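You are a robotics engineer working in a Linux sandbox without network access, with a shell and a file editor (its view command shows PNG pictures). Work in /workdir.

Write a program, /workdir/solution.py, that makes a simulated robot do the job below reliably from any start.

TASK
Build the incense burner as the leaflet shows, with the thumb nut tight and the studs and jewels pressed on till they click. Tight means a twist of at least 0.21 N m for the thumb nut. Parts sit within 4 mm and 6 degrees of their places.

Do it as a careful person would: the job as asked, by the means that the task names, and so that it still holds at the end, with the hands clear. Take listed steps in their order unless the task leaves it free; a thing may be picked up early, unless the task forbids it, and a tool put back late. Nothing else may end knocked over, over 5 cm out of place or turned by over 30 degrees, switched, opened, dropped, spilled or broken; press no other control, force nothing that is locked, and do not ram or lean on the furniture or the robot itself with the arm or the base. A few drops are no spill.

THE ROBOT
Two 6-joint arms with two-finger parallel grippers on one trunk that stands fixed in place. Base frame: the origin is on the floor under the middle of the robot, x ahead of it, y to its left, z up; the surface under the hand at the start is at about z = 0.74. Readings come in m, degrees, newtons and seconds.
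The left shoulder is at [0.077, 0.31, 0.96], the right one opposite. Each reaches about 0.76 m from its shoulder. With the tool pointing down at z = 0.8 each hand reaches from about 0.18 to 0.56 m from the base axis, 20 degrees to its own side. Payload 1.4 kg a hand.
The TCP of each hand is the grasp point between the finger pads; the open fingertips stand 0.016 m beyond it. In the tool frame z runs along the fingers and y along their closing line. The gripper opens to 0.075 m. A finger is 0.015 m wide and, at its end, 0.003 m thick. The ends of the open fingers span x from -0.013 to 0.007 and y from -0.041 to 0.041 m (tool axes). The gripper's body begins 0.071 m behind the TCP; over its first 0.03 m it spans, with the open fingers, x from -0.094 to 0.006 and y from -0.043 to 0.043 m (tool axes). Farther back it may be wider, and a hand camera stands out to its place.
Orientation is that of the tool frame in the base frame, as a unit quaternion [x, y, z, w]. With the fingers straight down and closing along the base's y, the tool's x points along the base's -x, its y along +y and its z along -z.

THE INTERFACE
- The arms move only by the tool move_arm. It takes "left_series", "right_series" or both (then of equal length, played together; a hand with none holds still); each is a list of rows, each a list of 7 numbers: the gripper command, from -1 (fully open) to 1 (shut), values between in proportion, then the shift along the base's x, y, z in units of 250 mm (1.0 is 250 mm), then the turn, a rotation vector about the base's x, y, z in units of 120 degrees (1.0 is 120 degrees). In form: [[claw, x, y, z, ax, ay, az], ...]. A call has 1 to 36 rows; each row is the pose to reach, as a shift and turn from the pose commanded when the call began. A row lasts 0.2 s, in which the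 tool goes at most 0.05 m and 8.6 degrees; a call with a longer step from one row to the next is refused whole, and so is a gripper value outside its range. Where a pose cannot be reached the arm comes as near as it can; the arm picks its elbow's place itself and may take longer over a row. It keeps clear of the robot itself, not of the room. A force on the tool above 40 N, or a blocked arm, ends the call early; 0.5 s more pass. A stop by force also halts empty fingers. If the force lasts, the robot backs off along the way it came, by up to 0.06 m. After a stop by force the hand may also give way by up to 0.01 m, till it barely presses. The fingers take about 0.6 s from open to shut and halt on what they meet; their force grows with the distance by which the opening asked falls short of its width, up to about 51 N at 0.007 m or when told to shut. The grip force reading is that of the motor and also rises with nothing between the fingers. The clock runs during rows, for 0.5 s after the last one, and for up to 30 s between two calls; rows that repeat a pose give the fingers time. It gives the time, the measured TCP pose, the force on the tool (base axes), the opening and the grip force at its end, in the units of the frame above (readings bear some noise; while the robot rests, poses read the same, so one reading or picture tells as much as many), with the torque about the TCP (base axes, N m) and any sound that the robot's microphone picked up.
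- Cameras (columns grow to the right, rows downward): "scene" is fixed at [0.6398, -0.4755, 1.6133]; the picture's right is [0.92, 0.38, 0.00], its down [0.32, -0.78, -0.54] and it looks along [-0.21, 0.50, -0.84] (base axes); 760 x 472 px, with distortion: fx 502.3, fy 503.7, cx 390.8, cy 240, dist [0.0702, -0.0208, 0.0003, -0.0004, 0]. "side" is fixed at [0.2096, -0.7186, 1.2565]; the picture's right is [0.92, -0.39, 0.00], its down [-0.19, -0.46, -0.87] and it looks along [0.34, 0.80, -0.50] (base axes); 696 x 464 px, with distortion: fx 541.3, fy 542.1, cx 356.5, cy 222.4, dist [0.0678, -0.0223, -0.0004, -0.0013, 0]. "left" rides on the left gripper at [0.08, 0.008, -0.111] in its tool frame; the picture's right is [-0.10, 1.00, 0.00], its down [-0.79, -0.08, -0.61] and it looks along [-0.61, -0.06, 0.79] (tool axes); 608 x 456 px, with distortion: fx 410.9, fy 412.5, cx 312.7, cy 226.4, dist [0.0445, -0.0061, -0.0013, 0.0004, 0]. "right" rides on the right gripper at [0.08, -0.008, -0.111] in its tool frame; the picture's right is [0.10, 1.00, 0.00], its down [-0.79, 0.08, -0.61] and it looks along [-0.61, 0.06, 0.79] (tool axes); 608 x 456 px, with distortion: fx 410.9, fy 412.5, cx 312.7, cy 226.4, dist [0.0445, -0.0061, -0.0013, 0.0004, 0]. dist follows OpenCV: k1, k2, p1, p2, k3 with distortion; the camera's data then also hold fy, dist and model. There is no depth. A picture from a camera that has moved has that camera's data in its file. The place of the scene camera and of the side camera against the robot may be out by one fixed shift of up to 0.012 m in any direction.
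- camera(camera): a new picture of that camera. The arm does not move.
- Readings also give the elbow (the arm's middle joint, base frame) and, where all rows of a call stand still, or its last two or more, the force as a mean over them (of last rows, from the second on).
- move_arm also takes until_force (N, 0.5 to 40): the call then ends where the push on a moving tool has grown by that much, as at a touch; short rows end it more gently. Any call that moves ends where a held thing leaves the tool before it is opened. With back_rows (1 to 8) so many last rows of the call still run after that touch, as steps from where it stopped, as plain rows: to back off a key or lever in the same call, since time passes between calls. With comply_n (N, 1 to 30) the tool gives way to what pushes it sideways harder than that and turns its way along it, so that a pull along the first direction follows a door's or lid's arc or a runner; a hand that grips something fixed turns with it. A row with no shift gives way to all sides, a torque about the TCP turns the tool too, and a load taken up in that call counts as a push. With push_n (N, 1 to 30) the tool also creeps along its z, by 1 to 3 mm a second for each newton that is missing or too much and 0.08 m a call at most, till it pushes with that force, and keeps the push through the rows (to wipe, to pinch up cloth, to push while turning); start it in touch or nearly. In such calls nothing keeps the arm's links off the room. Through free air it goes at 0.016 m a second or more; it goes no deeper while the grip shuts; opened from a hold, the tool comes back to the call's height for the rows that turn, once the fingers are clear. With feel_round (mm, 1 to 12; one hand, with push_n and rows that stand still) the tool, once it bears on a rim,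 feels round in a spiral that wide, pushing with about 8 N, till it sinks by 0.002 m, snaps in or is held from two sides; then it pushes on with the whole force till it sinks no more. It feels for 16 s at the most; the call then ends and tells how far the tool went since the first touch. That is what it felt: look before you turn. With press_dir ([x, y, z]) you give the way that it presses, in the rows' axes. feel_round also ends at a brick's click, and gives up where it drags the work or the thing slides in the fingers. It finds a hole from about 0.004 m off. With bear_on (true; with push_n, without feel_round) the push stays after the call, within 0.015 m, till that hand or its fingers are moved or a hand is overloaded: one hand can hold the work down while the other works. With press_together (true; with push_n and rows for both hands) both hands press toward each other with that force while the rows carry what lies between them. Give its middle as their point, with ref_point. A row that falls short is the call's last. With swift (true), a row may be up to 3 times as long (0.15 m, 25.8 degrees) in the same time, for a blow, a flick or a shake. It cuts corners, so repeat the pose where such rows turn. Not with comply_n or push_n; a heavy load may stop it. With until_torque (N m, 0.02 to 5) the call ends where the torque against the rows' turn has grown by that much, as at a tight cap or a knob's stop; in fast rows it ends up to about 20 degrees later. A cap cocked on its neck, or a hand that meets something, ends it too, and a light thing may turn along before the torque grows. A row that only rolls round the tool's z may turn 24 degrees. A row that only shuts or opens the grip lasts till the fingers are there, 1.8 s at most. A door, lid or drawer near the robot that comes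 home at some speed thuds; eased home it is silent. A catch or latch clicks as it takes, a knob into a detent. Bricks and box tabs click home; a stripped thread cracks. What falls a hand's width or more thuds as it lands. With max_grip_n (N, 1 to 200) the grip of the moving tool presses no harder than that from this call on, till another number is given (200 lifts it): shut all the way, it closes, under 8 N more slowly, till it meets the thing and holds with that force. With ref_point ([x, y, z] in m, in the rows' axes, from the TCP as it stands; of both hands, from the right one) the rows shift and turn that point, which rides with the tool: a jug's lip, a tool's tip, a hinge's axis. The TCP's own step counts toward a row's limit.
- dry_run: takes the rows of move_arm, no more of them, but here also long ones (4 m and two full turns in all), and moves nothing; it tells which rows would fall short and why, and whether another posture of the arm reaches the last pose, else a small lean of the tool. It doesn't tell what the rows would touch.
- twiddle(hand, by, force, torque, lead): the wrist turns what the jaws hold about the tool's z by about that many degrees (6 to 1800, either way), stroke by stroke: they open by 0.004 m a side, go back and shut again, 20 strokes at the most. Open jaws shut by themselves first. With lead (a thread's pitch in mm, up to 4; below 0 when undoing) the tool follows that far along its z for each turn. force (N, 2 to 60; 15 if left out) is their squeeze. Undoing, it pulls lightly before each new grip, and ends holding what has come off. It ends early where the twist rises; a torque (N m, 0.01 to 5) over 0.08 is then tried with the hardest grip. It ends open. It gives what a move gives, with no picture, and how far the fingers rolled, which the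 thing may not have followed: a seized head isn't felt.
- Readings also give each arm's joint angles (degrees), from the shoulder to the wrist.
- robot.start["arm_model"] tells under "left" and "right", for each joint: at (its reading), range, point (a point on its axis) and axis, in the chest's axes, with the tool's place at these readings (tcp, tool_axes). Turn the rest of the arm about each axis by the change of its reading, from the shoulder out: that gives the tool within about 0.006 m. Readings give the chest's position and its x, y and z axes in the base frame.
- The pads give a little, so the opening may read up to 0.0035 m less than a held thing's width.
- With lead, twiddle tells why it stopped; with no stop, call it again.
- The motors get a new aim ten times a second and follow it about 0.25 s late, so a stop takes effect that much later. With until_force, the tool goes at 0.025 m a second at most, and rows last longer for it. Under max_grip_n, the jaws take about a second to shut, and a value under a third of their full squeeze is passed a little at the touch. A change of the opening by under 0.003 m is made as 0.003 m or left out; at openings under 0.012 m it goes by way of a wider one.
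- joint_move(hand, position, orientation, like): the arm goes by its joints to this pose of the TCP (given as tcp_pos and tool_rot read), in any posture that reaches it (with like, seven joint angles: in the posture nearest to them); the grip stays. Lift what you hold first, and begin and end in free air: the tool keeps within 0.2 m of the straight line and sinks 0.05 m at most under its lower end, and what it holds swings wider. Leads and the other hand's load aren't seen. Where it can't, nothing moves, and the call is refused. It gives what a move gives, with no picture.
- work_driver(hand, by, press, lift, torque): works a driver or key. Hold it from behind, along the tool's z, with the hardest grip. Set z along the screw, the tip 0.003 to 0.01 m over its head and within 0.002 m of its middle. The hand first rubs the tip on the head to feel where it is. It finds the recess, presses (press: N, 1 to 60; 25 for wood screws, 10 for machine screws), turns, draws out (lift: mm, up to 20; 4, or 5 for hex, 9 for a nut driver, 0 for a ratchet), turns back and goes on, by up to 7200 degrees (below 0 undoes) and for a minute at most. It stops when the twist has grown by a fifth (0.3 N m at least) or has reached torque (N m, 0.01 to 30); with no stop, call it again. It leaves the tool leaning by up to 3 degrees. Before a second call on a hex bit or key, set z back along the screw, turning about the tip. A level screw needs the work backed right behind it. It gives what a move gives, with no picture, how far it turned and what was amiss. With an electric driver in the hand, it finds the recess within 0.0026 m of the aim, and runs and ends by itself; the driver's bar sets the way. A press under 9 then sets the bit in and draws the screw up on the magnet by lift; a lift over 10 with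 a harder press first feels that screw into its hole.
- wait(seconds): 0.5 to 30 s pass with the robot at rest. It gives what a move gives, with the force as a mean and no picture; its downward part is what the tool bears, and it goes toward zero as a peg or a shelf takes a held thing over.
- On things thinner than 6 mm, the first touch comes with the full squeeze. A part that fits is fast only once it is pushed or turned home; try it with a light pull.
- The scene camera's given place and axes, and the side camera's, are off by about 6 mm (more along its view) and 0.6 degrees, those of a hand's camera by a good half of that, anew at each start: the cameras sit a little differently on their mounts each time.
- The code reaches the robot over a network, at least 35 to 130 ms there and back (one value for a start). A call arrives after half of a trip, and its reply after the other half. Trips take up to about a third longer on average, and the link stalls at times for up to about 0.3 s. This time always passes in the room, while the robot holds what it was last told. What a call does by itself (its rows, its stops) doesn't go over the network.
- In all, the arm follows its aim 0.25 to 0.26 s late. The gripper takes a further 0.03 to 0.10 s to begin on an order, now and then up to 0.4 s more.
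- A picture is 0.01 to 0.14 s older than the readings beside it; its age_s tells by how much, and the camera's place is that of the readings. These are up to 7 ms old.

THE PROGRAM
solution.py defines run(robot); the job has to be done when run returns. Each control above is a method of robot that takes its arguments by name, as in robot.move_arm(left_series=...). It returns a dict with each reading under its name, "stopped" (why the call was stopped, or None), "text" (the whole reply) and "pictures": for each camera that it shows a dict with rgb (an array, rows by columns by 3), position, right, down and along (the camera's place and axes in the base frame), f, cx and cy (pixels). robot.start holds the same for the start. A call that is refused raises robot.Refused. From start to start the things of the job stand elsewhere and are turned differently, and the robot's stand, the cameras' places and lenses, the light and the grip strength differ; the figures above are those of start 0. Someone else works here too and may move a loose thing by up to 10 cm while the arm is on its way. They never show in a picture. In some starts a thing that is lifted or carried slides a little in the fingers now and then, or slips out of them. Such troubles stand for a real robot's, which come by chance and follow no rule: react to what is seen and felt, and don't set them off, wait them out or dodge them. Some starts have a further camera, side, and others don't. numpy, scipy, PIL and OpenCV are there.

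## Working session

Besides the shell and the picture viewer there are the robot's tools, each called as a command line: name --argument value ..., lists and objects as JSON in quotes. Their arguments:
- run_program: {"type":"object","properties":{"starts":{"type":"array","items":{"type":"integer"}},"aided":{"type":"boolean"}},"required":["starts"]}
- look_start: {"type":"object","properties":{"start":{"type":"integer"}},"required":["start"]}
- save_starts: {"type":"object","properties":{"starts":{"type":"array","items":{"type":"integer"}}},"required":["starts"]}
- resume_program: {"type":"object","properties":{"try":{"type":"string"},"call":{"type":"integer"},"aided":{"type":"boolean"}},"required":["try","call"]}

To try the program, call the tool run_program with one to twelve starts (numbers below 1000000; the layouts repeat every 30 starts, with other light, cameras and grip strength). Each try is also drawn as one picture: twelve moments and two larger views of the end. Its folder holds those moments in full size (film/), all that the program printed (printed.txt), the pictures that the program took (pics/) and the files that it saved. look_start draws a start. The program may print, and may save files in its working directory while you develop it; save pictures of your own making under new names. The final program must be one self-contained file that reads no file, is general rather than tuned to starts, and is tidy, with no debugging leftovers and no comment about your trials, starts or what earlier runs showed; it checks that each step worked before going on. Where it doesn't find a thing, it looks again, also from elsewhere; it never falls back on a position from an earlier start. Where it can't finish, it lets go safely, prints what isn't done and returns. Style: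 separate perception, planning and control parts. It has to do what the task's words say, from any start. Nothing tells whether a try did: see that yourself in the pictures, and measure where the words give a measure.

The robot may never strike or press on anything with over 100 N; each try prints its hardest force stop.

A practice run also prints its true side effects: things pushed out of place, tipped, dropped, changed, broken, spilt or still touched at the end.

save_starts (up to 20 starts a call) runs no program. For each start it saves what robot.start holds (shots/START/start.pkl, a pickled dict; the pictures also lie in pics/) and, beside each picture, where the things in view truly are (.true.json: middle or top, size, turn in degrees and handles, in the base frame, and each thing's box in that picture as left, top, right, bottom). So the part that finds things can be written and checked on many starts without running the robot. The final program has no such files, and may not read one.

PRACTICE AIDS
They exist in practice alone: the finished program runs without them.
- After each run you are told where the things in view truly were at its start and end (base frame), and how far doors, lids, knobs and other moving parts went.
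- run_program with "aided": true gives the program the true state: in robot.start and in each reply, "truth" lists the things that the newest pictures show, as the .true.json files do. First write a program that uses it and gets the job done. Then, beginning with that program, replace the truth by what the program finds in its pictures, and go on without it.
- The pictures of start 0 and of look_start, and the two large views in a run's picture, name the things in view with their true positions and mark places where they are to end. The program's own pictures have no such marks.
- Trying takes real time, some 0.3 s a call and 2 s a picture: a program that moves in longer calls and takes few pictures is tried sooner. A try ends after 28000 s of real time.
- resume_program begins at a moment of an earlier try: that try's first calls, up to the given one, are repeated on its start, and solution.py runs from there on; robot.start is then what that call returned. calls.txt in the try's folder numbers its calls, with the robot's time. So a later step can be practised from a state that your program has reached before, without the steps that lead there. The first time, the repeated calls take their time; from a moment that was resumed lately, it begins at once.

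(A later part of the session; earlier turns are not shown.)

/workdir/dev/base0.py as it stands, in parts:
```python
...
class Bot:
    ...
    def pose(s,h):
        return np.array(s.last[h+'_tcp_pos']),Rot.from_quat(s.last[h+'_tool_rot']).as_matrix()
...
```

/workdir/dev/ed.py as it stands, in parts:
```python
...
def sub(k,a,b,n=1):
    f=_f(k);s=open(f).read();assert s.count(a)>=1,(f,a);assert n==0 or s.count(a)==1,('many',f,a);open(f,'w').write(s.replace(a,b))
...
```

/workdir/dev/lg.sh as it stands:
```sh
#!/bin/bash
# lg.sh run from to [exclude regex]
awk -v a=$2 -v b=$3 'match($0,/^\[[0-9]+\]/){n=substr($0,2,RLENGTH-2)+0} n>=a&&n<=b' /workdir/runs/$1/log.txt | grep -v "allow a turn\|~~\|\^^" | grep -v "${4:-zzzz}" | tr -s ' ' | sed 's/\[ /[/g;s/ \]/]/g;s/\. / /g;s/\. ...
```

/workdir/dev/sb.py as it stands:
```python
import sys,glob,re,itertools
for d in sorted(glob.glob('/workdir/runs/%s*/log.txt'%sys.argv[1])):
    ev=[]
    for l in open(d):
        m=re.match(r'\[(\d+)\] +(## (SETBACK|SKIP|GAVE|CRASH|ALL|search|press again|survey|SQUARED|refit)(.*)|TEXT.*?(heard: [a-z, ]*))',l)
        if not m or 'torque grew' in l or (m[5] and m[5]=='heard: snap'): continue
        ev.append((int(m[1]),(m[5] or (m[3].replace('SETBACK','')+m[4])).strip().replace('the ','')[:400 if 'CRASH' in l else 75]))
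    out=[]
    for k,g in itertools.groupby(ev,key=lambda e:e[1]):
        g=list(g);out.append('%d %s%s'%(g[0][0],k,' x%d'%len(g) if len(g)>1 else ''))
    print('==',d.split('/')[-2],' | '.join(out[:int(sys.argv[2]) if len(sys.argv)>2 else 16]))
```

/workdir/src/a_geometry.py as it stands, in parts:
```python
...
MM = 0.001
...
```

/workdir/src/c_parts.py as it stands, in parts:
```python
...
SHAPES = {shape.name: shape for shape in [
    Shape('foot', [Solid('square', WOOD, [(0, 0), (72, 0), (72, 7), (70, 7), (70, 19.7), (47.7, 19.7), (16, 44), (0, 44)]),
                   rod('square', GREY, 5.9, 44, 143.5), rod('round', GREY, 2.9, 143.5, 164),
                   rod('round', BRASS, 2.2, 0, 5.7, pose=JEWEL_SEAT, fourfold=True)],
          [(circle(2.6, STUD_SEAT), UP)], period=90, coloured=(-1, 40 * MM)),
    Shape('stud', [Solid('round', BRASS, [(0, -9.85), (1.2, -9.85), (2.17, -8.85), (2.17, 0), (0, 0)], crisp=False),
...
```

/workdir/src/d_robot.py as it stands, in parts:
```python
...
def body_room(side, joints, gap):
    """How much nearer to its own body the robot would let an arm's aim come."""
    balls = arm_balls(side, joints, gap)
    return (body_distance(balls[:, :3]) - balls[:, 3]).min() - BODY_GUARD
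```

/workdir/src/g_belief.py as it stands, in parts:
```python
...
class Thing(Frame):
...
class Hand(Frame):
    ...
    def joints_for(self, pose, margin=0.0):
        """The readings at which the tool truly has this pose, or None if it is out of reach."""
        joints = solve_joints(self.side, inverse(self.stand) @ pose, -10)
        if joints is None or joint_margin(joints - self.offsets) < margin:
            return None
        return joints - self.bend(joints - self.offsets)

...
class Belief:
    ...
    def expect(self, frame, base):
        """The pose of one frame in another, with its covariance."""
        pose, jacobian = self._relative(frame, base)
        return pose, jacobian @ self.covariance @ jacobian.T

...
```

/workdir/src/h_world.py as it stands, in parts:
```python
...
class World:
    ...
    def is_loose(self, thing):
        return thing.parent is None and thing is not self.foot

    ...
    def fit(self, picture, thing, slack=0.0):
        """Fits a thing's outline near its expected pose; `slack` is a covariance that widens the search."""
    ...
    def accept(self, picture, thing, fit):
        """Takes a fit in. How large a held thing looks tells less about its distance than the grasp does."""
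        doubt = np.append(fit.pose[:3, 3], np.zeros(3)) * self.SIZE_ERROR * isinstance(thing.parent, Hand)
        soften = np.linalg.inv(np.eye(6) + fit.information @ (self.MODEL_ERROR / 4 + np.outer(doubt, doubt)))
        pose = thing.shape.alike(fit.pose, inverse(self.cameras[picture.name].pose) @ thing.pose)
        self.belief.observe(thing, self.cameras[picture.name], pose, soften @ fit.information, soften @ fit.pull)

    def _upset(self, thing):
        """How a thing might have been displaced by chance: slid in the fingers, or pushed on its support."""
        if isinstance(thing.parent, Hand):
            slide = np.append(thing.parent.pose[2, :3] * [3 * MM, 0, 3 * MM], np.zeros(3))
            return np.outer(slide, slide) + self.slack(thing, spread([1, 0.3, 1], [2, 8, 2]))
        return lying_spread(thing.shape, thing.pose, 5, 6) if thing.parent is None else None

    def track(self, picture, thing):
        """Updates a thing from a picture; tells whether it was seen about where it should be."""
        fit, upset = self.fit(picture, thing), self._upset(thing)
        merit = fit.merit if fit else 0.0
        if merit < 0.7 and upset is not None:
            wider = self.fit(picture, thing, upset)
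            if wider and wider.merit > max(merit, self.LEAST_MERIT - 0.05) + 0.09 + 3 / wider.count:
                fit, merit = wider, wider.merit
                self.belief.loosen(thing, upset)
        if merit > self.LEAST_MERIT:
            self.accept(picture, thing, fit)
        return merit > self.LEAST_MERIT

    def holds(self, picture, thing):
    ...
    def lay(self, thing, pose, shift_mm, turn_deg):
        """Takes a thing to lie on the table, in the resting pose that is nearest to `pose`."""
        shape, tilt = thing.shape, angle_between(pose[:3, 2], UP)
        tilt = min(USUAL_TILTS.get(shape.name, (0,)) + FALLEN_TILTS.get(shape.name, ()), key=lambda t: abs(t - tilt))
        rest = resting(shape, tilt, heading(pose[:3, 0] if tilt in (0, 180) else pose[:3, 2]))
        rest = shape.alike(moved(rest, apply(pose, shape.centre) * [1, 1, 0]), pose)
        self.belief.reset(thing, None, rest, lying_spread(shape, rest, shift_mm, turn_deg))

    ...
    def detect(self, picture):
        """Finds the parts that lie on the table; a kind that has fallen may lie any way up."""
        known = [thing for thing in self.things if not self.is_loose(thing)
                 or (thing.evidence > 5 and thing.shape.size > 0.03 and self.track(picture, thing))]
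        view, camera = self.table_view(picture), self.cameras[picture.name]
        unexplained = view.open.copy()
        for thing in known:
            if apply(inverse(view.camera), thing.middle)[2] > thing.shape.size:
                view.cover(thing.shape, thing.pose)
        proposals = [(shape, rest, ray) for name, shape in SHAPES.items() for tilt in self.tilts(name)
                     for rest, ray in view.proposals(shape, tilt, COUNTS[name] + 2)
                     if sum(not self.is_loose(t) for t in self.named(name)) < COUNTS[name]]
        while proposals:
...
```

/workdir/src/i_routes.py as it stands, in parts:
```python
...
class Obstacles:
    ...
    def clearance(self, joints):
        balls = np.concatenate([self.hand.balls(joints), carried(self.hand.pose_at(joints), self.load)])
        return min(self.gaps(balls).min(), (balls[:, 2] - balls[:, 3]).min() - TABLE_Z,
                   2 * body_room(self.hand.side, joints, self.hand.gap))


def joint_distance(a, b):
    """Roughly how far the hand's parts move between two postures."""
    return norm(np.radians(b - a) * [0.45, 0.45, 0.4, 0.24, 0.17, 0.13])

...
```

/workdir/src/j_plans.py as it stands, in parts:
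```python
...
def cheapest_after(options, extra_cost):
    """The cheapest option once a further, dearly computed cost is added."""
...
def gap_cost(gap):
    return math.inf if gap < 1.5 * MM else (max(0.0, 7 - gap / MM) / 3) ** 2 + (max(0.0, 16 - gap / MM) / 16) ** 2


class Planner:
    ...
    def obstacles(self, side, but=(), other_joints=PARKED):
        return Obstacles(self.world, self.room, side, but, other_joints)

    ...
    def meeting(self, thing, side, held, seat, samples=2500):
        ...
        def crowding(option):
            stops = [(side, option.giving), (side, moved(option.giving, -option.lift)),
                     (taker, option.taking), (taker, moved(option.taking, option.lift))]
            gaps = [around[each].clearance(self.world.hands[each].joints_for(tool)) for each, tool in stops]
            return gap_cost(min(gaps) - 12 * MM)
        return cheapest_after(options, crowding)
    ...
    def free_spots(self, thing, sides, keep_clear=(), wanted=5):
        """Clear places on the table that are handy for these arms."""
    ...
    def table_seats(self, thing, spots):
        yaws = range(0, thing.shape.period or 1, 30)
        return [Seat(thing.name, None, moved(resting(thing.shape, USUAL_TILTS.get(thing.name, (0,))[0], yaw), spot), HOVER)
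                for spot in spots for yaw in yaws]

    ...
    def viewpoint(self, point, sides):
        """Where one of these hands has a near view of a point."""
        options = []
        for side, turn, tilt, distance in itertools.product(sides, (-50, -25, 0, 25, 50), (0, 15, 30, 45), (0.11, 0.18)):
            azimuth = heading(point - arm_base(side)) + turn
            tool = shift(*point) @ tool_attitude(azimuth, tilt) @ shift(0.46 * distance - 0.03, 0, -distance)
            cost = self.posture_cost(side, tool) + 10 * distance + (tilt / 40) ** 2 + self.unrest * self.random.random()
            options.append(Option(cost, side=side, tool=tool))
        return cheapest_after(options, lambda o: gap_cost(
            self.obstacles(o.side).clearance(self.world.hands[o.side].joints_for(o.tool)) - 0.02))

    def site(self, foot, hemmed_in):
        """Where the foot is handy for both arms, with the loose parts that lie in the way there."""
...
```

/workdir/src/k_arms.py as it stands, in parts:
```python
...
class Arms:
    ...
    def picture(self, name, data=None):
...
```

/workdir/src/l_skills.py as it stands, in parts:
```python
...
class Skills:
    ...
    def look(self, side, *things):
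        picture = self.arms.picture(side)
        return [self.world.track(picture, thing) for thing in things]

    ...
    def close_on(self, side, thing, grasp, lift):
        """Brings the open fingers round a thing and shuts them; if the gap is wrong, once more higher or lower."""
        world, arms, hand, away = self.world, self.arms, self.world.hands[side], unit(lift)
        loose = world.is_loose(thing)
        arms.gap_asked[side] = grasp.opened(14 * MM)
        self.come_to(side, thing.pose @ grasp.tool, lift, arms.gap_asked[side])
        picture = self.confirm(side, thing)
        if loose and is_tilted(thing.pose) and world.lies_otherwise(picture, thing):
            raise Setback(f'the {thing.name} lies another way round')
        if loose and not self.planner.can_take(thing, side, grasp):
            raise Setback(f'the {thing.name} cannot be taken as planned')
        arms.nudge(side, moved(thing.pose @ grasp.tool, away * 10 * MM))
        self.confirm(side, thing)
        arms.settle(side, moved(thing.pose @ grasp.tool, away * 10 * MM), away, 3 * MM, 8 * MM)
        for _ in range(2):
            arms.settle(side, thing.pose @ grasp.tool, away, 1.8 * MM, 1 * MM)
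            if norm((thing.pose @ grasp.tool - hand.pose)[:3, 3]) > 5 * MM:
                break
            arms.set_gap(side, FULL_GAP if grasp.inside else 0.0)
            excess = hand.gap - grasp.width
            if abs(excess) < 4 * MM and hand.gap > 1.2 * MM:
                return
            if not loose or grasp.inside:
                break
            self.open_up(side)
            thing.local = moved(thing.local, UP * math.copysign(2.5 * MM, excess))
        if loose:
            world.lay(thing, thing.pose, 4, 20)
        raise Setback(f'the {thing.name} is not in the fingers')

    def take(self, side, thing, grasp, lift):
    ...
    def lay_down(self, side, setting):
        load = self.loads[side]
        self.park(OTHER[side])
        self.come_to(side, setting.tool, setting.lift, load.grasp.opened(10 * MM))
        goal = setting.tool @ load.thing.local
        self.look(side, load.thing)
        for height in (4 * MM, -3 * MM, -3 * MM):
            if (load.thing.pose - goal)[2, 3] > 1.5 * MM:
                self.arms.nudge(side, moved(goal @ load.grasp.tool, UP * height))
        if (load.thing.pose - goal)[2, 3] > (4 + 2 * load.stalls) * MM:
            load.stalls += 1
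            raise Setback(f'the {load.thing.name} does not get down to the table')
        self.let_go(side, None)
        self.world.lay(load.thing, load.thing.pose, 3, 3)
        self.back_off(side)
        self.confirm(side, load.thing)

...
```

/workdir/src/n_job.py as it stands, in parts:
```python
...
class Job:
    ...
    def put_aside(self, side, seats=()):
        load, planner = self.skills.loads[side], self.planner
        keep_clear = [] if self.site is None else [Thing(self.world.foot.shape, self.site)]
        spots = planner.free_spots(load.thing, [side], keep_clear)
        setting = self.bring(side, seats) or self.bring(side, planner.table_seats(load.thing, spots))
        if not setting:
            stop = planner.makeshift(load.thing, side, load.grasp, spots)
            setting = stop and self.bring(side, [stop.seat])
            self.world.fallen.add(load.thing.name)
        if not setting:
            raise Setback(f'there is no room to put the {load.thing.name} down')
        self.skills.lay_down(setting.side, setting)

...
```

```bash
cd /workdir && cp -r src dev/src_ctx9a && cat dev/ed.py && PYTHONPATH=dev python - <<'E'
from ed import *
sub('i','''                   2 * body_room(self.hand.side, joints, self.hand.gap))
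''','''                   2 * body_room(self.hand.side, joints, self.hand.gap))

    def clearance_at(self, tool):
        joints = self.hand.joints_for(tool)
        return -math.inf if joints is None else self.clearance(joints)
''')
sub('j','''            gaps = [around[each].clearance(self.world.hands[each].joints_for(tool)) for each, tool in stops]
            return gap_cost(min(gaps) - 12 * MM)''','''            return gap_cost(min(around[each].clearance_at(tool) for each, tool in stops) - 12 * MM)''')
sub('j','''        return cheapest_after(options, lambda o: gap_cost(
            self.obstacles(o.side).clearance(self.world.hands[o.side].joints_for(o.tool)) - 0.02))''','''        return cheapest_after(options, lambda o: gap_cost(self.obstacles(o.side).clearance_at(o.tool) - 0.02))''')
sub('h','''            slide = np.append(thing.parent.pose[2, :3] * [3 * MM, 0, 3 * MM], np.zeros(3))
''','''            slide = np.append(thing.parent.pose[2, :3] * [1, 0, 1] * max(3 * MM, thing.shape.size / 14), np.zeros(3))
''')
sub('h','''    def track(self, picture, thing):
        """Updates a thing from a picture; tells whether it was seen about where it should be."""
''','''    def track(self, picture, thing, least_count=0):
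        """Updates a thing from a picture; tells whether enough of it was seen about where it should be."""
''')
sub('h','''        if merit > self.LEAST_MERIT:
            self.accept(picture, thing, fit)
        return merit > self.LEAST_MERIT
''','''        seen = merit > self.LEAST_MERIT and fit.count * (merit - self.LEAST_MERIT) > least_count
        if seen:
            self.accept(picture, thing, fit)
        return seen

    def recognise(self, picture, thing):
        """Tracks a large, well-attested part; where the search is wide, a few edges could be any part's."""
        _, covariance = self.belief.expect(thing, self.cameras[picture.name])
        wide = np.trace(covariance[:3, :3]) > (12 * MM) ** 2
        return thing.evidence > 5 and thing.shape.size > 0.03 and self.track(picture, thing, 18 * wide)
''')
sub('h','''        known = [thing for thing in self.things if not self.is_loose(thing)
                 or (thing.evidence > 5 and thing.shape.size > 0.03 and self.track(picture, thing))]
''','''        known = [thing for thing in self.things if not self.is_loose(thing) or self.recognise(picture, thing)]
''')
E
python - <<'E'
import sys;sys.path.insert(0,'/workdir/dev')
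from load import *
print({n:round(s.size/MM) for n,s in SHAPES.items()})
E
python dev/sb.py 034 | cut -c1-900
```

```text
import glob
def _f(k): return glob.glob(f'/workdir/src/{k}*')[0] if len(k)<3 else '/workdir/'+k
def sub(k,a,b,n=1):
    f=_f(k);s=open(f).read();assert s.count(a)>=1,(f,a);assert n==0 or s.count(a)==1,('many',f,a);open(f,'w').write(s.replace(a,b))
def span(k,a,b,new):
    f=_f(k);s=open(f).read();i=s.index(a);j=s.index(b,i+1) if b else len(s);open(f,'w').write(s[:i]+new+s[j:])
{'foot': 130, 'stud': 11, 'jewel': 10, 'band': 19, 'bead': 24, 'neck': 30, 'capital': 60, 'washer': 13, 'nut': 16, 'body': 77, 'liner': 50, 'grate': 23, 'lid': 47, 'strip': 82}
== 034_start180 37 survey [('jewel', 7), ('body', 7), ('neck', 6), ('stud', 6)] [] | 657 left arm was stopped (stopped in row 5 (left hand): held thing left tool; c | 659 search nut | 871 refit Squaring capital [ 0.3  0.8 -0.3  0.4 -0.5 -6.2] | 893 SQUARED 0.4 | 991 ALL DONE
== 034_start181 37 survey [('neck', 8), ('stud', 7), ('jewel', 4)] [] | 91 foot is not where it was | 101 foot is not in fingers x19 | 341 could not fit 4 more stud: foot is not in fingers | 341 SKIP | 353 foot is not in fingers x20 | 599 could not fit 4 more jewel: foot is not in fingers | 599 SKIP | 611 foot is not in fingers x20 | 858 could not fit 1 more band: foot is not in fingers | 858 GAVE UP
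== 034_start182 37 survey [('neck', 7), ('body', 6), ('jewel', 6)] [] | 871 refit Squaring capital [-0.4 -0.1  0.5 -0.1 -0.3 -6. ] | 893 SQUARED 0.0 | 993 ALL DONE
== 034_start183 37 survey [('lid', 7), ('jewel', 4)] [] | 144 right arm falls short of its aim x2 | 258 stud lies another way round | 955 refit Squaring capital [-0.1  0.1 -0.1 -0.3 -0.2 -6.3] | 977 SQUARED 0.3 | 1091 ALL DONE
== 034_start184 37 survey [('lid', 8), ('foot', 8), ('jewel', 7), ('jewel', 7), ('neck', 6), ( | 39 stud is not where it was | 136 stud lies another way round | 461 search jewel | 463 search room for jewel | 591 left arm falls short of its aim | 598 refit Pressing jewel [ 0.5 -0.5  0.7  0.8  0.2  0. ] | 999 refit Squaring capital [-0.2 -0.1  0.2  0.   0.5 -5.9] | 1020 SQUARED -0.3 | 1053 liner is not where it was | 1100 a pose is out of right arm's reach | 1163 ALL DONE
== 034_start185 37 survey [('stud', 7), ('jewel', 7), ('body', 6), ('stud', 4)] [] | 140 left arm was stopped (stopped in row 4 (left hand): held thing left tool; c | 142 stud has missed its seat | 299 stud does not find its way in x3 | 481 stud is not where it was x3 | 615 stud cannot be taken as planned | 615 search stud | 617 search room for stud | 638 stud is not where it was | 752 search stud | 1194 search nut | 1467 refit Squaring capital [ 0.4  1.  -0.5 -0.1  0.1 -5.8] | 1489 SQUARED 0.6 | 1545 refit Lifting body [ 0.5  0.6  0.2  0.4 -0.  -3.1] | 1639 ALL DONE
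== 034_start186 37 survey [('neck', 6), ('stud', 6)] [] | 57 foot is not where it was | 152 stud is not in fingers | 948 refit Squaring capital [-0.  -0.3 -0.1  0.2  0.3 -5.8] | 974 SQUARED 0.5 | 1090 refit Lifting grate [ 0.1  3.  -0.  -0.7  0.5 -0. ] | 1138 ALL DONE
== 034_start187 37 survey [('body', 8), ('jewel', 7), ('foot', 7), ('stud', 7), ('lid', 6), (' | 93 foot does not get down to table | 94 there is no room to put foot down x19 | 94 could not fit 4 more stud: there is no room to put foot down | 94 SKIP | 94 there is no room to put foot down x20 | 94 could not fit 4 more jewel: there is no room to put foot down | 94 SKIP | 94 there is no room to put foot down x20 | 94 could not fit 1 more band: there is no room to put foot down | 94 GAVE UP | 94 there is no room to put foot down x5
== 034_start188 37 survey [('foot', 8), ('strip', 8), ('stud', 7), ('jewel', 6), ('liner', 6), | 83 stud is not in fingers | 86 stud is not where it was | 199 stud lies another way round | 278 search stud x2 | 282 search room for stud | 910 refit Squaring capital [ 0.1  0.1 -0.6 -0.1 -0.1 -5.9] | 932 SQUARED 1.1 | 1038 ALL DONE
== 034_start189 37 survey [('jewel', 7), ('neck', 6)] [] | 260 CRASH File "solution.py", line 495, in gravity_torques tool, points, axes = arm_chain(side, joints) File "solution.py", line 430, in arm_chain turn, shoulder, elbow, pitch, yaw, roll = np.radians(joints) TypeError: loop of ufunc does not support argument 0 of type NoneType which has no callabl
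== 034_start190 37 survey [('liner', 7), ('body', 6)] [] | 875 refit Squaring capital [ 0.6  0.6 -0.1 -0.1  0.3 -5.9] | 897 SQUARED 0.6 | 1045 refit Lifting lid [ 1.6  2.1  0.8  0.4 -0.3  0.3] | 1062 ALL DONE
== 034_start191 37 survey [('neck', 6)] [] | 301 stud is not where it was | 1054 refit Squaring capital [-0.6 -0.9  0.2 -0.2  0.5 -5.8] | 1075 SQUARED -0.2 | 1198 ALL DONE
```

```bash
cd /workdir && cat src/m_fitting.py
```

```text
# =============================================================================
# Control: fitting a part on its seat
# =============================================================================


class Fitting:
    """Sets a held part on its seat: aims by eye, feels for the way in, and lowers it."""

    ATTEMPTS = 7
    TRIES_PER_GRIP = 1
    AIM = 0.6 * MM
    REST_HEIGHT = 0.0

    def __init__(self, skills, side, seat, setting):
        self.skills, self.side, self.seat, self.setting = skills, side, seat, setting
        self.world, self.arms = skills.world, skills.arms
        self.load = skills.loads[side]
        self.thing = self.load.thing

    def tool_at(self, height, beside=(0, 0)):
        return self.seat.pose @ shift(*beside, height) @ self.setting.spin @ self.load.grasp.tool

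    @property
    def height(self):
        return self.seat.error(self.thing)[2]

    def look(self):
        return self.world.track(self.skills.confirm(self.side, self.world.foot), self.thing)

    def hover(self, above_gate, tolerance, beside=(0, 0)):
        self.arms.settle(self.side, self.tool_at(self.seat.gate + above_gate, beside), self.seat.away, tolerance, 1.8 * MM)

    def sink(self, depth):
        self.arms.glide(self.side, moved(self.arms.aim[self.side], -self.seat.away * depth), 4)
        self.world.touched(self.side)

    def touch_down(self):
        self.sink(9 * MM)

    def bear_down(self):
        self.sink(9 * MM)

    def lift_off(self):
        self.sink(-18 * MM)

    def rub(self, width, rows=24):
        """Swings the aim across the seat's axis, ever wider and in ever new directions."""
        aim, first = self.arms.aim[self.side], self.skills.planner.random.uniform(0, 360)
        swings = [(self.seat.pose @ turn_z(first + 17 * row))[:3, 0] * width * (0.4 + 0.6 * row / rows)
                  * math.sin(row * math.pi / 2) for row in range(1, rows + 1)]
        self.arms.send(self.side, [moved(aim, swing) for swing in swings])

    def bears_on_gate(self):
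        """Books that the part rests beside its way in, which tells how deep it lies in the fingers."""
        self.world.doubt_hold(self.thing)
        self.world.rests_at(self.thing, self.seat.base, self.seat.local @ shift(z=self.seat.gate))

    def is_in(self):
        return self.height < self.seat.gate - min(5 * MM, 0.3 * self.seat.gate)

    def enter(self):
        """Tries where the way in is seen, and then round about that place."""
        for attempt in range(self.ATTEMPTS):
            self.hover(5 * MM, 2.5 * MM)
            self.look()
            self.hover(3 * MM, self.AIM, turn_z(144 * attempt)[:2, 0] * 1.3 * MM * (attempt > 1))
            self.touch_down()
            if not self.is_in():
                self.rub((4 + attempt % 3) * MM)
            self.bear_down()
            self.look()
            if self.is_in():
                return
            self.bears_on_gate()
            self.lift_off()
        raise Setback(f'the {self.thing.name} does not find its way in')

    def drive_home(self):
        if self.height > 12 * MM:
            self.arms.nudge(self.side, self.tool_at(6 * MM))
            self.world.touched(self.side)
            self.look()
        for attempt in range(4):
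            if self.height > 0.8 * MM:
                self.arms.nudge(self.side, self.tool_at(-3 * MM))
                self.world.touched(self.side)
                self.look()
            if self.height < (2.5 + attempt) * MM:
                return
            self.rub(4 * MM, 12)
        raise Setback(f'the {self.thing.name} does not go down')

    def book_rest(self):
        """Takes the part to have dropped square onto its seat from where it was let go."""
        seat, thing = self.seat, self.thing
        error = seat.error(thing)
        x, y = np.clip(error[:2], -seat.play, seat.play)
        rest = thing.shape.alike(seat.local @ shift(x, y, self.REST_HEIGHT) @ turn_z(math.degrees(error[5])), thing.local)
        across = min(0.7 * seat.play / MM, 2.2)
        sigmas = spread([across, across, 0.4 + 0.2 * self.REST_HEIGHT / MM], [0.4, 0.4, 2.5])
        self.world.belief.reset(thing, seat.base, rest, np.diag(sigmas ** 2))

    def run(self):
        self.skills.park(OTHER[self.side])
        self.skills.come_to(self.side, self.setting.tool, self.setting.lift, self.load.grasp.opened(8 * MM))
        self.look()
        self.load.tries += 1
        self.enter()
        self.drive_home()
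        self.skills.let_go(self.side, self.seat.base)
        self.book_rest()
        self.world.touched(self.side)
        self.skills.back_off(self.side)
        self.skills.inspect(self.side, self.thing)


class Placing(Fitting):
    """For parts that lie loose in their seats: centres them by eye just over it, and lets go without pressing."""

    def enter(self):
        self.hover(5 * MM, 2 * MM)
        self.look()

    def drive_home(self):
        for _ in range(3):
            self.arms.settle(self.side, self.tool_at(2 * MM), UP, self.AIM, 1.2 * MM)
            self.look()
            if self.height < 4 * MM and norm(self.seat.error(self.thing)[:2]) < 1.2 * MM:
                self.skills.open_up(self.side)
                return
        self.world.touched(self.side)
        raise Setback(f'the {self.thing.name} does not get to the middle of its seat')


class FineFitting(Fitting):
    """For small parts, which are brought down with a measured push."""

    LEAST_DEPTH = 1.7 * MM

    @property
    def aside(self):
        return norm(self.seat.error(self.thing)[:2])

    def bear(self, force, rise=0.0):
        self.arms.bear(self.side, self.seat.push(force), moved(self.arms.aim[self.side], self.seat.away * rise))
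        self.world.touched(self.side)

    def touch_down(self):
        self.sink(8 * MM)
        self.bear(3, 4 * MM)

    def bear_down(self):
        self.bear(7, -2 * MM)

    def lift_off(self):
        self.bear(0)
        self.sink(-9 * MM)

    def is_in(self):
        return -3 * MM < self.height < self.seat.gate - self.LEAST_DEPTH and self.aside < 5.5 * MM

    def bears_on_gate(self):
        if self.aside < 8.5 * MM and abs(self.height - self.seat.gate) < 5 * MM:
            super().bears_on_gate()

    def feel_depth(self):
        """Touches down beside the way in, to learn how deep the part lies in the fingers."""
        self.hover(3 * MM, 1.2 * MM, (0, -5.5 * MM))
        self.touch_down()
        self.look()
        self.bears_on_gate()
        self.lift_off()


class PressFitting(FineFitting):
    """Presses a part on till it clicks."""

    def is_in(self):
        return self.thing in self.world.clicked or super().is_in()

    def drive_home(self):
        self.skills.press(self.side, self.thing, self.seat)
        if self.thing not in self.world.clicked and not (self.look() and self.is_in() and self.aside < 2.5 * MM):
            raise Setback(f'the {self.thing.name} has missed its seat')


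class JewelFitting(PressFitting):
    """A jewel's bore drops well over its peg; one that is only a little lower hangs on the peg's edge."""

    LEAST_DEPTH = 3.1 * MM


class StudFitting(PressFitting):
    """A stud has come through two hands, so its place in the fingers is less sure, and a new grip is dear."""

    TRIES_PER_GRIP = 3

    def enter(self):
        self.feel_depth()
        super().enter()


class ScrewFitting(FineFitting):
    """Sets the thumb nut on the rod and turns it until the thread has it."""

    REST_HEIGHT = 5.5 * MM
    LEAST_DEPTH = 3.7 * MM

    def enter(self):
        self.arms.turn(self.side, self.seat.pose, Tightening.HALF_STROKE)
        self.setting.spin = SHAPES['nut'].alike(np.eye(4), inverse(self.seat.pose) @ self.thing.pose)
        self.look()
        self.feel_depth()
        super().enter()

    def drive_home(self):
        with contextlib.suppress(Setback):
            self.arms.turn(self.side, self.seat.pose, -2 * Tightening.HALF_STROKE)
        self.bear(0)


class Reworking:
    """Takes hold of a part that sits on the work already."""

    def __init__(self, skills, thing, seat):
        self.skills, self.world, self.arms, self.thing, self.seat = skills, skills.world, skills.arms, thing, seat
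        planner = skills.planner
        self.station = cheapest(
            planner.station(planner.obstacles(side, [thing]), seat, grasp, 10 * MM).then(grasp.cost, side=side, grasp=grasp)
            for side in SIDES for grasp in GRASPS[thing.name] if grasp.seats)
        if not self.station:
            raise Setback(f'no hand reaches the {thing.name}')
        self.side, self.grasp = self.station.side, self.station.grasp
        self.hand = self.world.hands[self.side]
        skills.park(OTHER[self.side])

    @property
    def hold(self):
        spin = self.thing.shape.alike(np.eye(4), inverse(self.thing.pose) @ self.seat.pose @ self.station.spin)
        return self.side, self.thing, self.grasp.spun(spin), self.station.lift


class Lifting(Reworking):
    """Takes a part that sits amiss off its seat again."""

    def run(self):
        self.skills.take(*self.hold)
        self.skills.back_off(self.side)


class Pressing(Reworking):
    """Presses home a stud or a jewel that has not clicked, or has come undone again."""

    def run(self):
        self.skills.close_on(*self.hold)
        self.skills.press(self.side, self.thing, self.seat)
        self.skills.back_off(self.side)


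class Twisting(Reworking):
    """Turns a part that sits on the rod, bearing on it so that the foot does not turn along."""

    def bear(self, force):
        self.arms.bear(self.side, self.seat.push(force))

    def turn(self, angle, **options):
        self.arms.turn(self.side, self.seat.pose, angle, **options)

    def look(self):
        self.world.touched(self.side)
        for thing in self.world.landmarks():
            self.world.belief.loosen(thing, sliding(0, 2.5))
        return self.skills.confirm(self.side, self.world.foot)


class Tightening(Twisting):
    """Runs the thumb nut down stroke by stroke, and tightens it."""

    HALF_STROKE = 90
    STROKES = 22
    TOUCHING_TWIST, FINAL_TWIST = 0.12, 0.44
    LIGHT_PUSH = 6.0

    @property
    def twist(self):
        return self.arms.reply[f'{self.side}_wrist_torque'][2]

    def grip(self):
        """Winds the open hand back and takes hold of the nut."""
        nut = self.thing
        self.turn(self.HALF_STROKE + self.hand.joints[5])
        self.world.belief.loosen(nut, np.diag(spread([0, 0, 0.6], 0) ** 2))
        self.world.track(self.look(), nut)
        upright = self.seat.pose @ shift(z=self.seat.error(nut)[2])
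        tool = nut.shape.alike(upright, self.hand.pose @ inverse(self.grasp.tool)) @ self.grasp.tool
        self.arms.settle(self.side, tool, UP, 1.5 * MM, 1.8 * MM)
        self.arms.set_gap(self.side, 0.0)
        if abs(self.hand.gap - self.grasp.width) > 4 * MM:
            raise Setback('the nut is not in the fingers')

    def quick_stroke(self):
        """Tells whether the nut has met the washer."""
        self.bear(self.LIGHT_PUSH)
        try:
            self.turn(-2 * self.HALF_STROKE, until_torque=self.TOUCHING_TWIST)
        except Setback:
            return True
        self.bear(0)
        return False

    def firm_stroke(self):
        """Turns on in small steps; tells whether the twist has come up to the final one."""
        self.bear(self.seat.force)
        turned = 0.0
        while self.twist < self.FINAL_TWIST and turned < 2 * self.HALF_STROKE:
            step = 3.5 if self.twist > 0.18 else 6.5
            self.turn(-step)
            turned += step
        tight = self.twist >= self.FINAL_TWIST
        self.turn(5)
        self.bear(0)
        return tight

    def run(self):
        arms, side, opened = self.arms, self.side, self.grasp.opened(12 * MM)
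        arms.gap_asked[side] = opened
        self.skills.come_to(side, self.station.tool, self.station.lift, opened)
        stages = [self.quick_stroke, self.firm_stroke]
        for _ in range(self.STROKES):
            self.grip()
            if stages[0]():
                del stages[0]
            arms.set_gap(side, opened)
            if not stages:
                self.look()
                self.skills.back_off(side)
                self.look()
                return
        raise Setback('the nut does not get tight')


class Squaring(Twisting):
    """Turns the capital, which the nut drags round within its play, back into line with the foot."""

    NEAR_ENOUGH = 1.5

    @property
    def askew(self):
        return math.degrees(self.seat.error(self.thing)[5])

    def run(self):
        self.look()
        self.skills.close_on(*self.hold)
        self.bear(self.seat.force)
        self.look()
        step = 0.0
        for _ in range(8):
            if abs(self.askew) > self.NEAR_ENOUGH:
                step = -math.copysign(3, self.askew)
                self.turn(step)
                self.look()
        self.turn(-step)
        self.bear(0)
        self.skills.back_off(self.side)
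        self.look()
```

```bash
cd /workdir && PYTHONPATH=dev python - <<'E'
from ed import *
sub('l','''        self.look(side, load.thing)
        for height in (4 * MM, -3 * MM, -3 * MM):
            if (load.thing.pose - goal)[2, 3] > 1.5 * MM:
''','''        for height in (4 * MM, -3 * MM, -3 * MM):
            if (load.thing.pose - goal)[2, 3] > 1.5 * MM:
                self.look(side, load.thing)
''')
sub('l','''        if loose:
            world.lay(thing, thing.pose, 4, 20)
        raise''','''        if loose:
            world.lay(thing, thing.pose, 4, 20)
        self.foot_astray |= thing is world.foot
        raise''')
sub('n','''        keep_clear = [] if self.site is None else [Thing(self.world.foot.shape, self.site)]
        spots = planner.free_spots(load.thing, [side], keep_clear)
''','''        keep_clear = [] if self.site is None else [Thing(self.world.foot.shape, self.site)]
        if load.thing is self.world.foot:
            spots = [self.site[:3, 3] * [1, 1, 0]]
            seats = seats or planner.table_seats(load.thing, spots)[:1]
        else:
            spots = planner.free_spots(load.thing, [side], keep_clear)
''')
E
grep "##" runs/034_start185/log.txt | sed -n 3,75p | tr -s ' ' | cut -c1-130
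```

```text
[46] ## lay nut left [358. 221. 760.] lie 0
[54] ## move stud right cost 0.0 tilt 0 [355. 111. 749.] to [ 419. -300. 750.]
[65] ## lay stud right [ 407. -300. 766.] lie 145
[73] ## move foot left cost 0.2 tilt 15 [497. 117. 822.] to [380. 80. 740.]
[85] ## lay foot left [377. 80. 880.] lie 0
[93] ## move stud right cost 3.6 tilt 0 [ 419. -301. 749.] to [436. 139. 760.]
[103] ## pass cost 3.9 [495. -76. 909.]
[118] ## fit stud left cost 0.5 tilt 37 [-17. 28. 124. -3. -23. 37.]
[140] ## SETBACK the left arm was stopped (stopped in row 4 (left hand): the held thing left the tool; the commanded pose is now t
[142] ## SETBACK the stud has missed its seat
[146] ## move stud right cost 5.5 tilt 10 [444. 237. 749.] to [440. 136. 760.]
[159] ## pass cost 4.5 [417. 140. 961.]
[175] ## fit stud left cost 0.6 tilt 34 [-19. 30. 120. 1. -21. 39.]
[299] ## SETBACK the stud does not find its way in
[300] ## fit stud left cost 0.2 tilt 14 [-33. 44. 87. 35. 10. -29.]
[392] ## SETBACK the stud does not find its way in
[393] ## fit stud left cost 0.2 tilt 0 [-47. 42. 91. 45. 3. 2.]
[473] ## SETBACK the stud does not find its way in
[474] ## pass cost 8.1 [ 437. -107. 985.]
[481] ## SETBACK the stud is not where it was
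[482] ## pass cost 7.5 [ 353. -128. 884.]
[486] ## SETBACK the stud is not where it was
[486] ## lay stud left [320. -40. 767.] lie 46
[495] ## move stud left cost 6.7 tilt 25 [620. 150. 749.] to [434. 60. 760.]
[507] ## pass cost 4.8 [ 334. -121. 972.]
[522] ## fit stud right cost 1.1 tilt 34 [ 42. 47. 89. 10. 10. -12.]
[548] ## DONE stud [ 0.3 -0.2 0.4 0. 0.2 -0. ] clicked cpu 75
[548] ## move stud right cost 1.4 tilt 35 [333. -54. 746.] to [325. 36. 760.]
[551] ## SETBACK the stud is not where it was
[551] ## move stud right cost 9.2 tilt 55 [332. -45. 746.] to [411. 175. 759.]
[567] ## pass cost 4.4 [ 496. -70. 1010.]
[584] ## fit stud left cost 0.9 tilt 25 [-41. 30. 116. 20. -21. 63.]
[611] ## DONE stud [ 0.5 -0.2 0.6 -0.1 0.2 0. ] clicked cpu 83
[611] ## move stud right cost 9.8 tilt 5 [625. -76. 749.] to [410. 176. 760.]
[615] ## SETBACK the stud cannot be taken as planned
[615] ## search stud
[617] ## search room for stud
[617] ## move body right cost 0.5 tilt 15 [530. -66. 789.] to [ 440. -340. 740.]
[626] ## lay body right [ 437. -378. 827.] lie 0
[634] ## move stud left cost 6.3 tilt 35 [629. -72. 746.] to [410. 176. 760.]
[638] ## SETBACK the stud is not where it was
[638] ## move stud right cost 5.3 tilt 5 [625. -74. 749.] to [410. 176. 760.]
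[649] ## pass cost 4.7 [451. 70. 859.]
[663] ## fit stud left cost 1.0 tilt 30 [-15. 25. 127. 4. -19. 42.]
[735] ## DONE stud [-0.2 0.2 0.5 0.4 0.1 0. ] clicked cpu 101
[735] ## move foot left cost 0.2 tilt 15 [371. 131. 822.] to [380. 80. 740.]
[744] ## lay foot left [376. 80. 880.] lie 0
[752] ## search stud
[778] ## move stud left cost 13.3 tilt 75 [447. 174. 746.] to [325. 28. 760.]
[793] ## pass cost 3.2 [ 453. 92. 1017.]
[807] ## fit stud right cost 0.4 tilt 25 [ 49. 35. 107. 15. 11. -23.]
[848] ## DONE stud [0.4 0.2 0.5 0.3 0. 0. ] clicked cpu 134
[848] ## move jewel left cost 0.5 tilt 20 [340. 379. 746.] to [383. 55. 771.]
[858] ## fit jewel left cost 0.3 tilt 17 [-48. 61. 63. 66. 22. 10.]
[878] ## DONE jewel [ 0.3 0.1 0.5 -1.6 0.2 -0. ] clicked cpu 137
[878] ## move jewel left cost 0.6 tilt 10 [478. 286. 746.] to [380. 121. 771.]
[889] ## fit jewel left cost 0.6 tilt 8 [-12. 29. 125. 4. -33. -8.]
[906] ## DONE jewel [ 0.2 0.1 0.4 2.8 -0. -0. ] clicked cpu 141
[906] ## move jewel left cost 0.6 tilt 25 [480. 373. 746.] to [414. 89. 771.]
[915] ## fit jewel left cost 0.6 tilt 22 [-24. 63. 57. 69. -16. 2.]
[931] ## DONE jewel [ 0.2 0.1 0.5 -0.4 0. -0. ] clicked cpu 143
[931] ## move foot left cost 0.4 tilt 10 [381. 88. 822.] to [380. 80. 740.]
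[940] ## lay foot left [380. 82. 881.] lie 0
[948] ## move jewel left cost 2.1 tilt 30 [ 310. -208. 746.] to [375. 114. 771.]
[959] ## fit jewel left cost 1.1 tilt 28 [-20. 22. 131. 7. -6. -85.]
[978] ## DONE jewel [ 0.2 0.2 0.5 -0.4 -0. -0. ] clicked cpu 147
[978] ## move band right cost 6.0 tilt 45 [612. 70. 745.] to [375. 80. 784.]
[992] ## lay band right [ 473. -144. 757.] lie 0
[1000] ## move band right cost 2.5 tilt -25 [ 480. -140. 745.] to [375. 81. 784.]
[1012] ## fit band right cost 1.4 tilt -26 [ 36. 55. 73. 48. 27. 100.]
[1032] ## DONE band [-0.1 0.7 -0. -0.1 -0. -0. ] cpu 151
[1032] ## move bead left cost 0.8 tilt -15 [309. 299. 756.] to [374. 80. 794.]
[1042] ## fit bead left cost 0.8 tilt -16 [-23. 40. 93. 52. -13. -67.]
```

```bash
cd /workdir && N=75 W=130 dev/lg.sh 034_start185 175 245 "None\|nudge\|lean\|fit left foot"; ls runs/034_start185/ov | grep stud | sed -n 20,60p | tr '\n' ' '
```

```text
[175] ## fit stud left cost 0.6 tilt 34 [-19 30 120 1 -21 39]
[178] fit left stud n125 sup 0.75 surprise 0.7 [-0.4 0.7 0.4 0.3 0.1 -0]
[178] look stud AT [-4.5 1 16.9 0.5 0.9 0] F [-0.5, 0.3, 0.8]
[182] hover stud AT [3.6 -9.8 4.2 -1 -0.8 -0] F [-4.7, 0.8, 7.8]
[183] sink stud AT [4.1 -10.3 2.9 -1.1 -0.9 -0] F [-4.2, 1.5, 10.2]
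[185] fit left stud n124 sup 0.37 surprise 0.9 [-0.2 0.2 0.3 -0.1 -0.2 0]
[185] fit left stud n125 sup 0.52 surprise 1.4 [0.7 -2.1 0.1 -7.1 -4.3 -0]
[185] look stud AT [4.2 -15.4 3.4 -8.3 -5.8 0] F [-1.7, -0.9, 8.5]
[187] sink stud AT [4.7 -15.5 4.2 -8 -6 -0] F [-0.7, -0.8, 1.8]
[188] hover stud AT [2.5 -0 4.2 0.4 -0.4 0] F [2.8, -1.6, -0.3]
[189] fit left stud n128 sup 0.43 surprise 1.8 [-0.5 0.7 0 -0.5 0.4 -0]
[189] fit left stud n127 sup 0.47 surprise 1.8 [-1.3 2 0.4 4.6 5.7 0.1]
[189] look stud AT [7.2 -10.5 2.7 0.4 -0.5 -0] F [2.8, -1.6, -0.3]
[197] hover stud AT [-4.8 1.4 2.1 0.2 1 -0] F [-1.3, 0.0, 0.9]
[198] sink stud AT [-1.1 0.3 -0.2 -0 0.3 0] F [-0.5, 0.0, 1.6]
[201] rub stud AT [-0.8 0.2 -0.8 -0.2 -0.1 0] F [0.3, -1.2, 3.1]
[203] fit left stud n105 sup 0.51 surprise 3.3 [0.2 -0.9 -1.6 0.3 0.2 0]
[203] fit left stud n114 sup 0.47 surprise 2.0 [-0 0 -1.3 3.3 -1.8 -0]
[203] look stud AT [10 -14.4 -2.9 0.4 0.2 -0] F [1.7, -0.6, 5.2]
[205] sink stud AT [7.1 -13.1 2.4 0.6 1 0] F [0.2, -0.8, -0.4]
[210] hover stud AT [1 -2.9 7.6 -0.8 -0.3 -0] F [0.1, -2.2, 4.8]
[211] fit left stud n129 sup 0.45 surprise 2.5 [0.2 -0.9 -1.2 0 0.2 -0]
[211] fit left stud n100 sup 0.65 surprise 2.4 [2.3 -4.2 -3 -12.1 -8.3 0.1]
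[211] look stud AT [1.4 -10.1 4.8 -14 -6.9 -0] F [0.1, -2.2, 4.8]
[216] hover stud AT [2.1 -0.5 4.4 -0.3 -0.1 0] F [-0.1, -3.4, 5.7]
[217] sink stud AT [3.6 -0.7 3.6 -0.4 -0.5 0] F [0.6, -2.6, 8.1]
[220] rub stud AT [4.6 -1.2 2.3 -0.7 -1 -0] F [0.3, -2.9, 7.2]
[222] fit left stud n104 sup 0.51 surprise 0.9 [0.4 -0.7 -0.7 -0 0.5 -0]
[222] fit left stud n101 sup 0.57 surprise 1.4 [0.3 -0.7 -0.7 -0.7 2.3 -0]
[222] look stud AT [6.5 -8.2 2.9 -0.8 -0.9 0] F [-1.0, -3.9, 12.1]
[224] sink stud AT [6.3 -4.9 4.6 0.1 -1 0] F [2.1, -3.5, 3.3]
[229] hover stud AT [2.1 1.6 5.4 0.5 -0.5 -0] F [1.2, -1.3, 2.6]
[230] fit left stud n101 sup 0.50 surprise 0.5 [0.3 -0.4 -0.4 -0.1 0.1 0]
[230] fit left stud n132 sup 0.54 surprise 2.2 [-1 1.2 1.4 5.3 7.4 0.2]
[230] look stud AT [6.8 -4.4 4.5 0.6 -0.9 0] F [1.2, -1.3, 2.6]
[235] hover stud AT [2.3 -3.4 4.5 -0.6 -0.4 -0] F [2.4, -1.9, 6.2]
[236] sink stud AT [2.5 -3.3 3.6 -0.6 -0.4 0] F [0.7, -0.8, 10.9]
[239] rub stud AT [2.7 -4.9 3 -0.8 -0.2 -0] F [2.8, -1.6, 10.6]
[241] fit left stud n105 sup 0.52 surprise 0.7 [0.4 -0.5 -0.7 0.1 0.1 -0]
[241] fit left stud n128 sup 0.57 surprise 1.4 [-0.9 1.4 1.3 8 5.3 -0.1]
[241] look stud AT [3.2 -9.8 2.2 -1.5 -0.2 0] F [2.3, -2.3, 14.1]
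[243] sink stud AT [-1.7 -5.7 4.3 -0.5 0.8 0] F [1.1, -1.4, 5.5]
0150_stud.jpg 0152_stud.jpg 0157_stud.jpg 0159_stud.jpg 0162_stud.jpg 0164_stud.jpg 0166_stud.jpg 0173_stud.jpg 0178_stud.jpg 0185_stud.jpg 0189_stud.jpg 0203_stud.jpg 0211_stud.jpg 0222_stud.jpg 0230_stud.jpg 0241_stud.jpg 0251_stud.jpg 0262_stud.jpg 0267_stud.jpg 0275_stud.jpg 0279_stud.jpg 0285_stud.jpg 0288_stud.jpg 0297_stud.jpg 0302_stud.jpg 0307_stud.jpg 0312_stud.jpg 0327_stud.jpg 0339_stud.jpg 0356_stud.jpg 0366_stud.jpg 0372_stud.jpg 0375_stud.jpg 0384_stud.jpg 0390_stud.jpg 0395_stud.jpg 0399_stud.jpg 0403_stud.jpg 0412_stud.jpg 0416_stud.jpg 0422_stud.jpg 
```

```bash
cd /workdir && python dev/v.py 4 034s185:173_stud,178_stud,178_foot,185_stud,185_foot,203_stud,203_foot,222_stud,222_foot,302_stud,302_foot,399_stud; N=30 W=130 dev/lg.sh 034_start185 118 146 "None\|lean"; N=12 W=130 dev/lg.sh 034_start185 176 186 "None\|lean"
```

```text
[118] ## fit stud left cost 0.5 tilt 37 [-17 28 124 -3 -23 37]
[121] fit left foot n274 sup 0.64 surprise 1.1 [0.7 0.5 -0.3 0.1 0.4 -0]
[121] fit left foot n272 sup 0.64 surprise 0.8 [0.6 0.5 -0.3 0.1 0.4 -0.1]
[121] fit left stud n122 sup 0.76 surprise 2.5 [0.3 -1.3 -0.3 -0.1 1.1 -0]
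[121] look stud AT [-2.4 -2.3 16.9 -0.3 0.9 -0] F [0.0, -0.3, 0.9]
[122] nudge l [-2.1 3.3 13.9] -> [-0.4 1 0.1 -0.1 -0 -0.2] F [0.1, 0.1, -0.4]
[122] hover stud AT [-0.4 -4.6 3.2 -0.1 -0 0] F [0.1, 0.1, -0.4]
[123] sink stud AT [3.4 -5.9 0.6 -0.5 -0.9 0] F [-1.2, -0.3, 3.0]
[125] fit left foot n203 sup 0.69 surprise 0.8 [-1 -0.6 -1 0.2 0.1 -0.2]
[125] fit left foot n203 sup 0.69 surprise 0.6 [-1 -0.6 -1 0.2 0.1 -0.2]
[125] fit left stud n123 sup 0.72 surprise 1.1 [0.2 -0.7 -0.2 0.1 0.4 -0]
[125] look stud AT [3.7 -5.2 1 -0.5 -0.4 -0] F [-0.1, 0.7, 5.1]
[125] bears_on_gate stud AT [4.4 -6.7 0 -0.5 -0.4 -0] F [-0.1, 0.7, 5.1]
[127] sink stud AT [-1.1 -4.7 2.2 0.1 0.9 -0] F [0.2, 0.2, 0.2]
[128] nudge l [-0.8 -4.7 -2.7] -> [-0 -0.6 1.5 -0.1 -0.1 0.2] F [0.6, -0.2, 0.1]
[128] hover stud AT [0 -0.6 6.5 -0.1 -0.1 0] F [0.6, -0.2, 0.1]
[129] fit left foot n239 sup 0.67 surprise 1.1 [1.4 1 1.2 -0.1 -0.1 0.1]
[129] fit left foot n239 sup 0.67 surprise 0.8 [1.3 1 1.2 -0.1 -0 0]
[129] fit left stud n123 sup 0.78 surprise 1.4 [0.2 -0.6 0 0.8 1.1 0]
[129] look stud AT [-1.1 -2.2 5.4 0.9 1.1 0] F [0.6, -0.2, 0.1]
[130] nudge l [-0.7 -2.6 2.6] -> [-0.1 0.7 0.2 0.2 0.2 -0.1] F [1.2, -0.5, -0.3]
[131] nudge l [-0.1 0.7 0.2] -> [-0.6 0.3 -0.3 0.2 -0.4 0] F [-0.1, 0.7, 1.0]
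[132] nudge l [-0.6 0.3 -0.3] -> [-0.4 0.5 0.6 -0.1 0.1 -0] F [-0.5, -1.1, -0.5]
[133] nudge l [-0.4 0.5 0.6] -> [-0.3 -0.3 0.8 -0.1 0.1 -0] F [0.1, 0.3, 0.2]
[133] hover stud AT [-0.3 -0.3 3.8 -0.1 0.1 0] F [0.1, 0.3, 0.2]
[134] sink stud AT [3.2 -0.6 -0.1 -0.3 -0.5 -0] F [-0.1, 0.4, 0.3]
[137] rub stud AT [-0 0.6 -2.1 0.1 0.1 -0] F [-2.2, -0.1, 2.7]
[139] fit left foot n212 sup 0.63 surprise 1.1 [-1.1 -0.2 -1.9 0.3 0.3 -0]
[139] fit left foot n212 sup 0.63 surprise 0.9 [-1.1 -0.2 -1.9 0.3 0.3 -0]
[139] fit left stud n104 sup 0.70 surprise 1.1 [0.1 0.1 -0.3 -0.1 -0 0]
[178] fit left foot n290 sup 0.66 surprise 1.1 [0.5 -0.8 -0.1 0.1 0.1 -0.2]
[178] fit left foot n290 sup 0.66 surprise 0.5 [0.5 -0.8 -0.1 0.1 0.1 -0.3]
[178] fit left stud n125 sup 0.75 surprise 0.7 [-0.4 0.7 0.4 0.3 0.1 -0]
[178] look stud AT [-4.5 1 16.9 0.5 0.9 0] F [-0.5, 0.3, 0.8]
[179] nudge l [-3.9 6.5 14] -> [-1.9 1.8 9.3 0.1 0.2 0.6] F [-3.0, 2.9, 8.2]
[180] nudge l [-1.9 1.8 9.3] -> [1.3 -3.8 5.3 -1.4 -0.4 -0.1] F [-3.6, 2.2, 5.8]
[181] nudge l [1.3 -3.8 5.3] -> [3 -5.2 1.8 -1.1 -0.5 -0.5] F [-3.2, 1.1, 6.3]
[182] nudge l [3 -5.2 1.8] -> [3.2 -4.1 1 -1 -0.8 -0.4] F [-4.7, 0.8, 7.8]
[182] hover stud AT [3.6 -9.8 4.2 -1 -0.8 -0] F [-4.7, 0.8, 7.8]
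[183] sink stud AT [4.1 -10.3 2.9 -1.1 -0.9 -0] F [-4.2, 1.5, 10.2]
[185] fit left foot n220 sup 0.66 surprise 1.4 [0.5 2.6 -2.1 0.4 0.3 0.1]
[185] fit left foot n220 sup 0.66 surprise 1.1 [0.5 2.6 -2.1 0.4 0.3 0.1]
```

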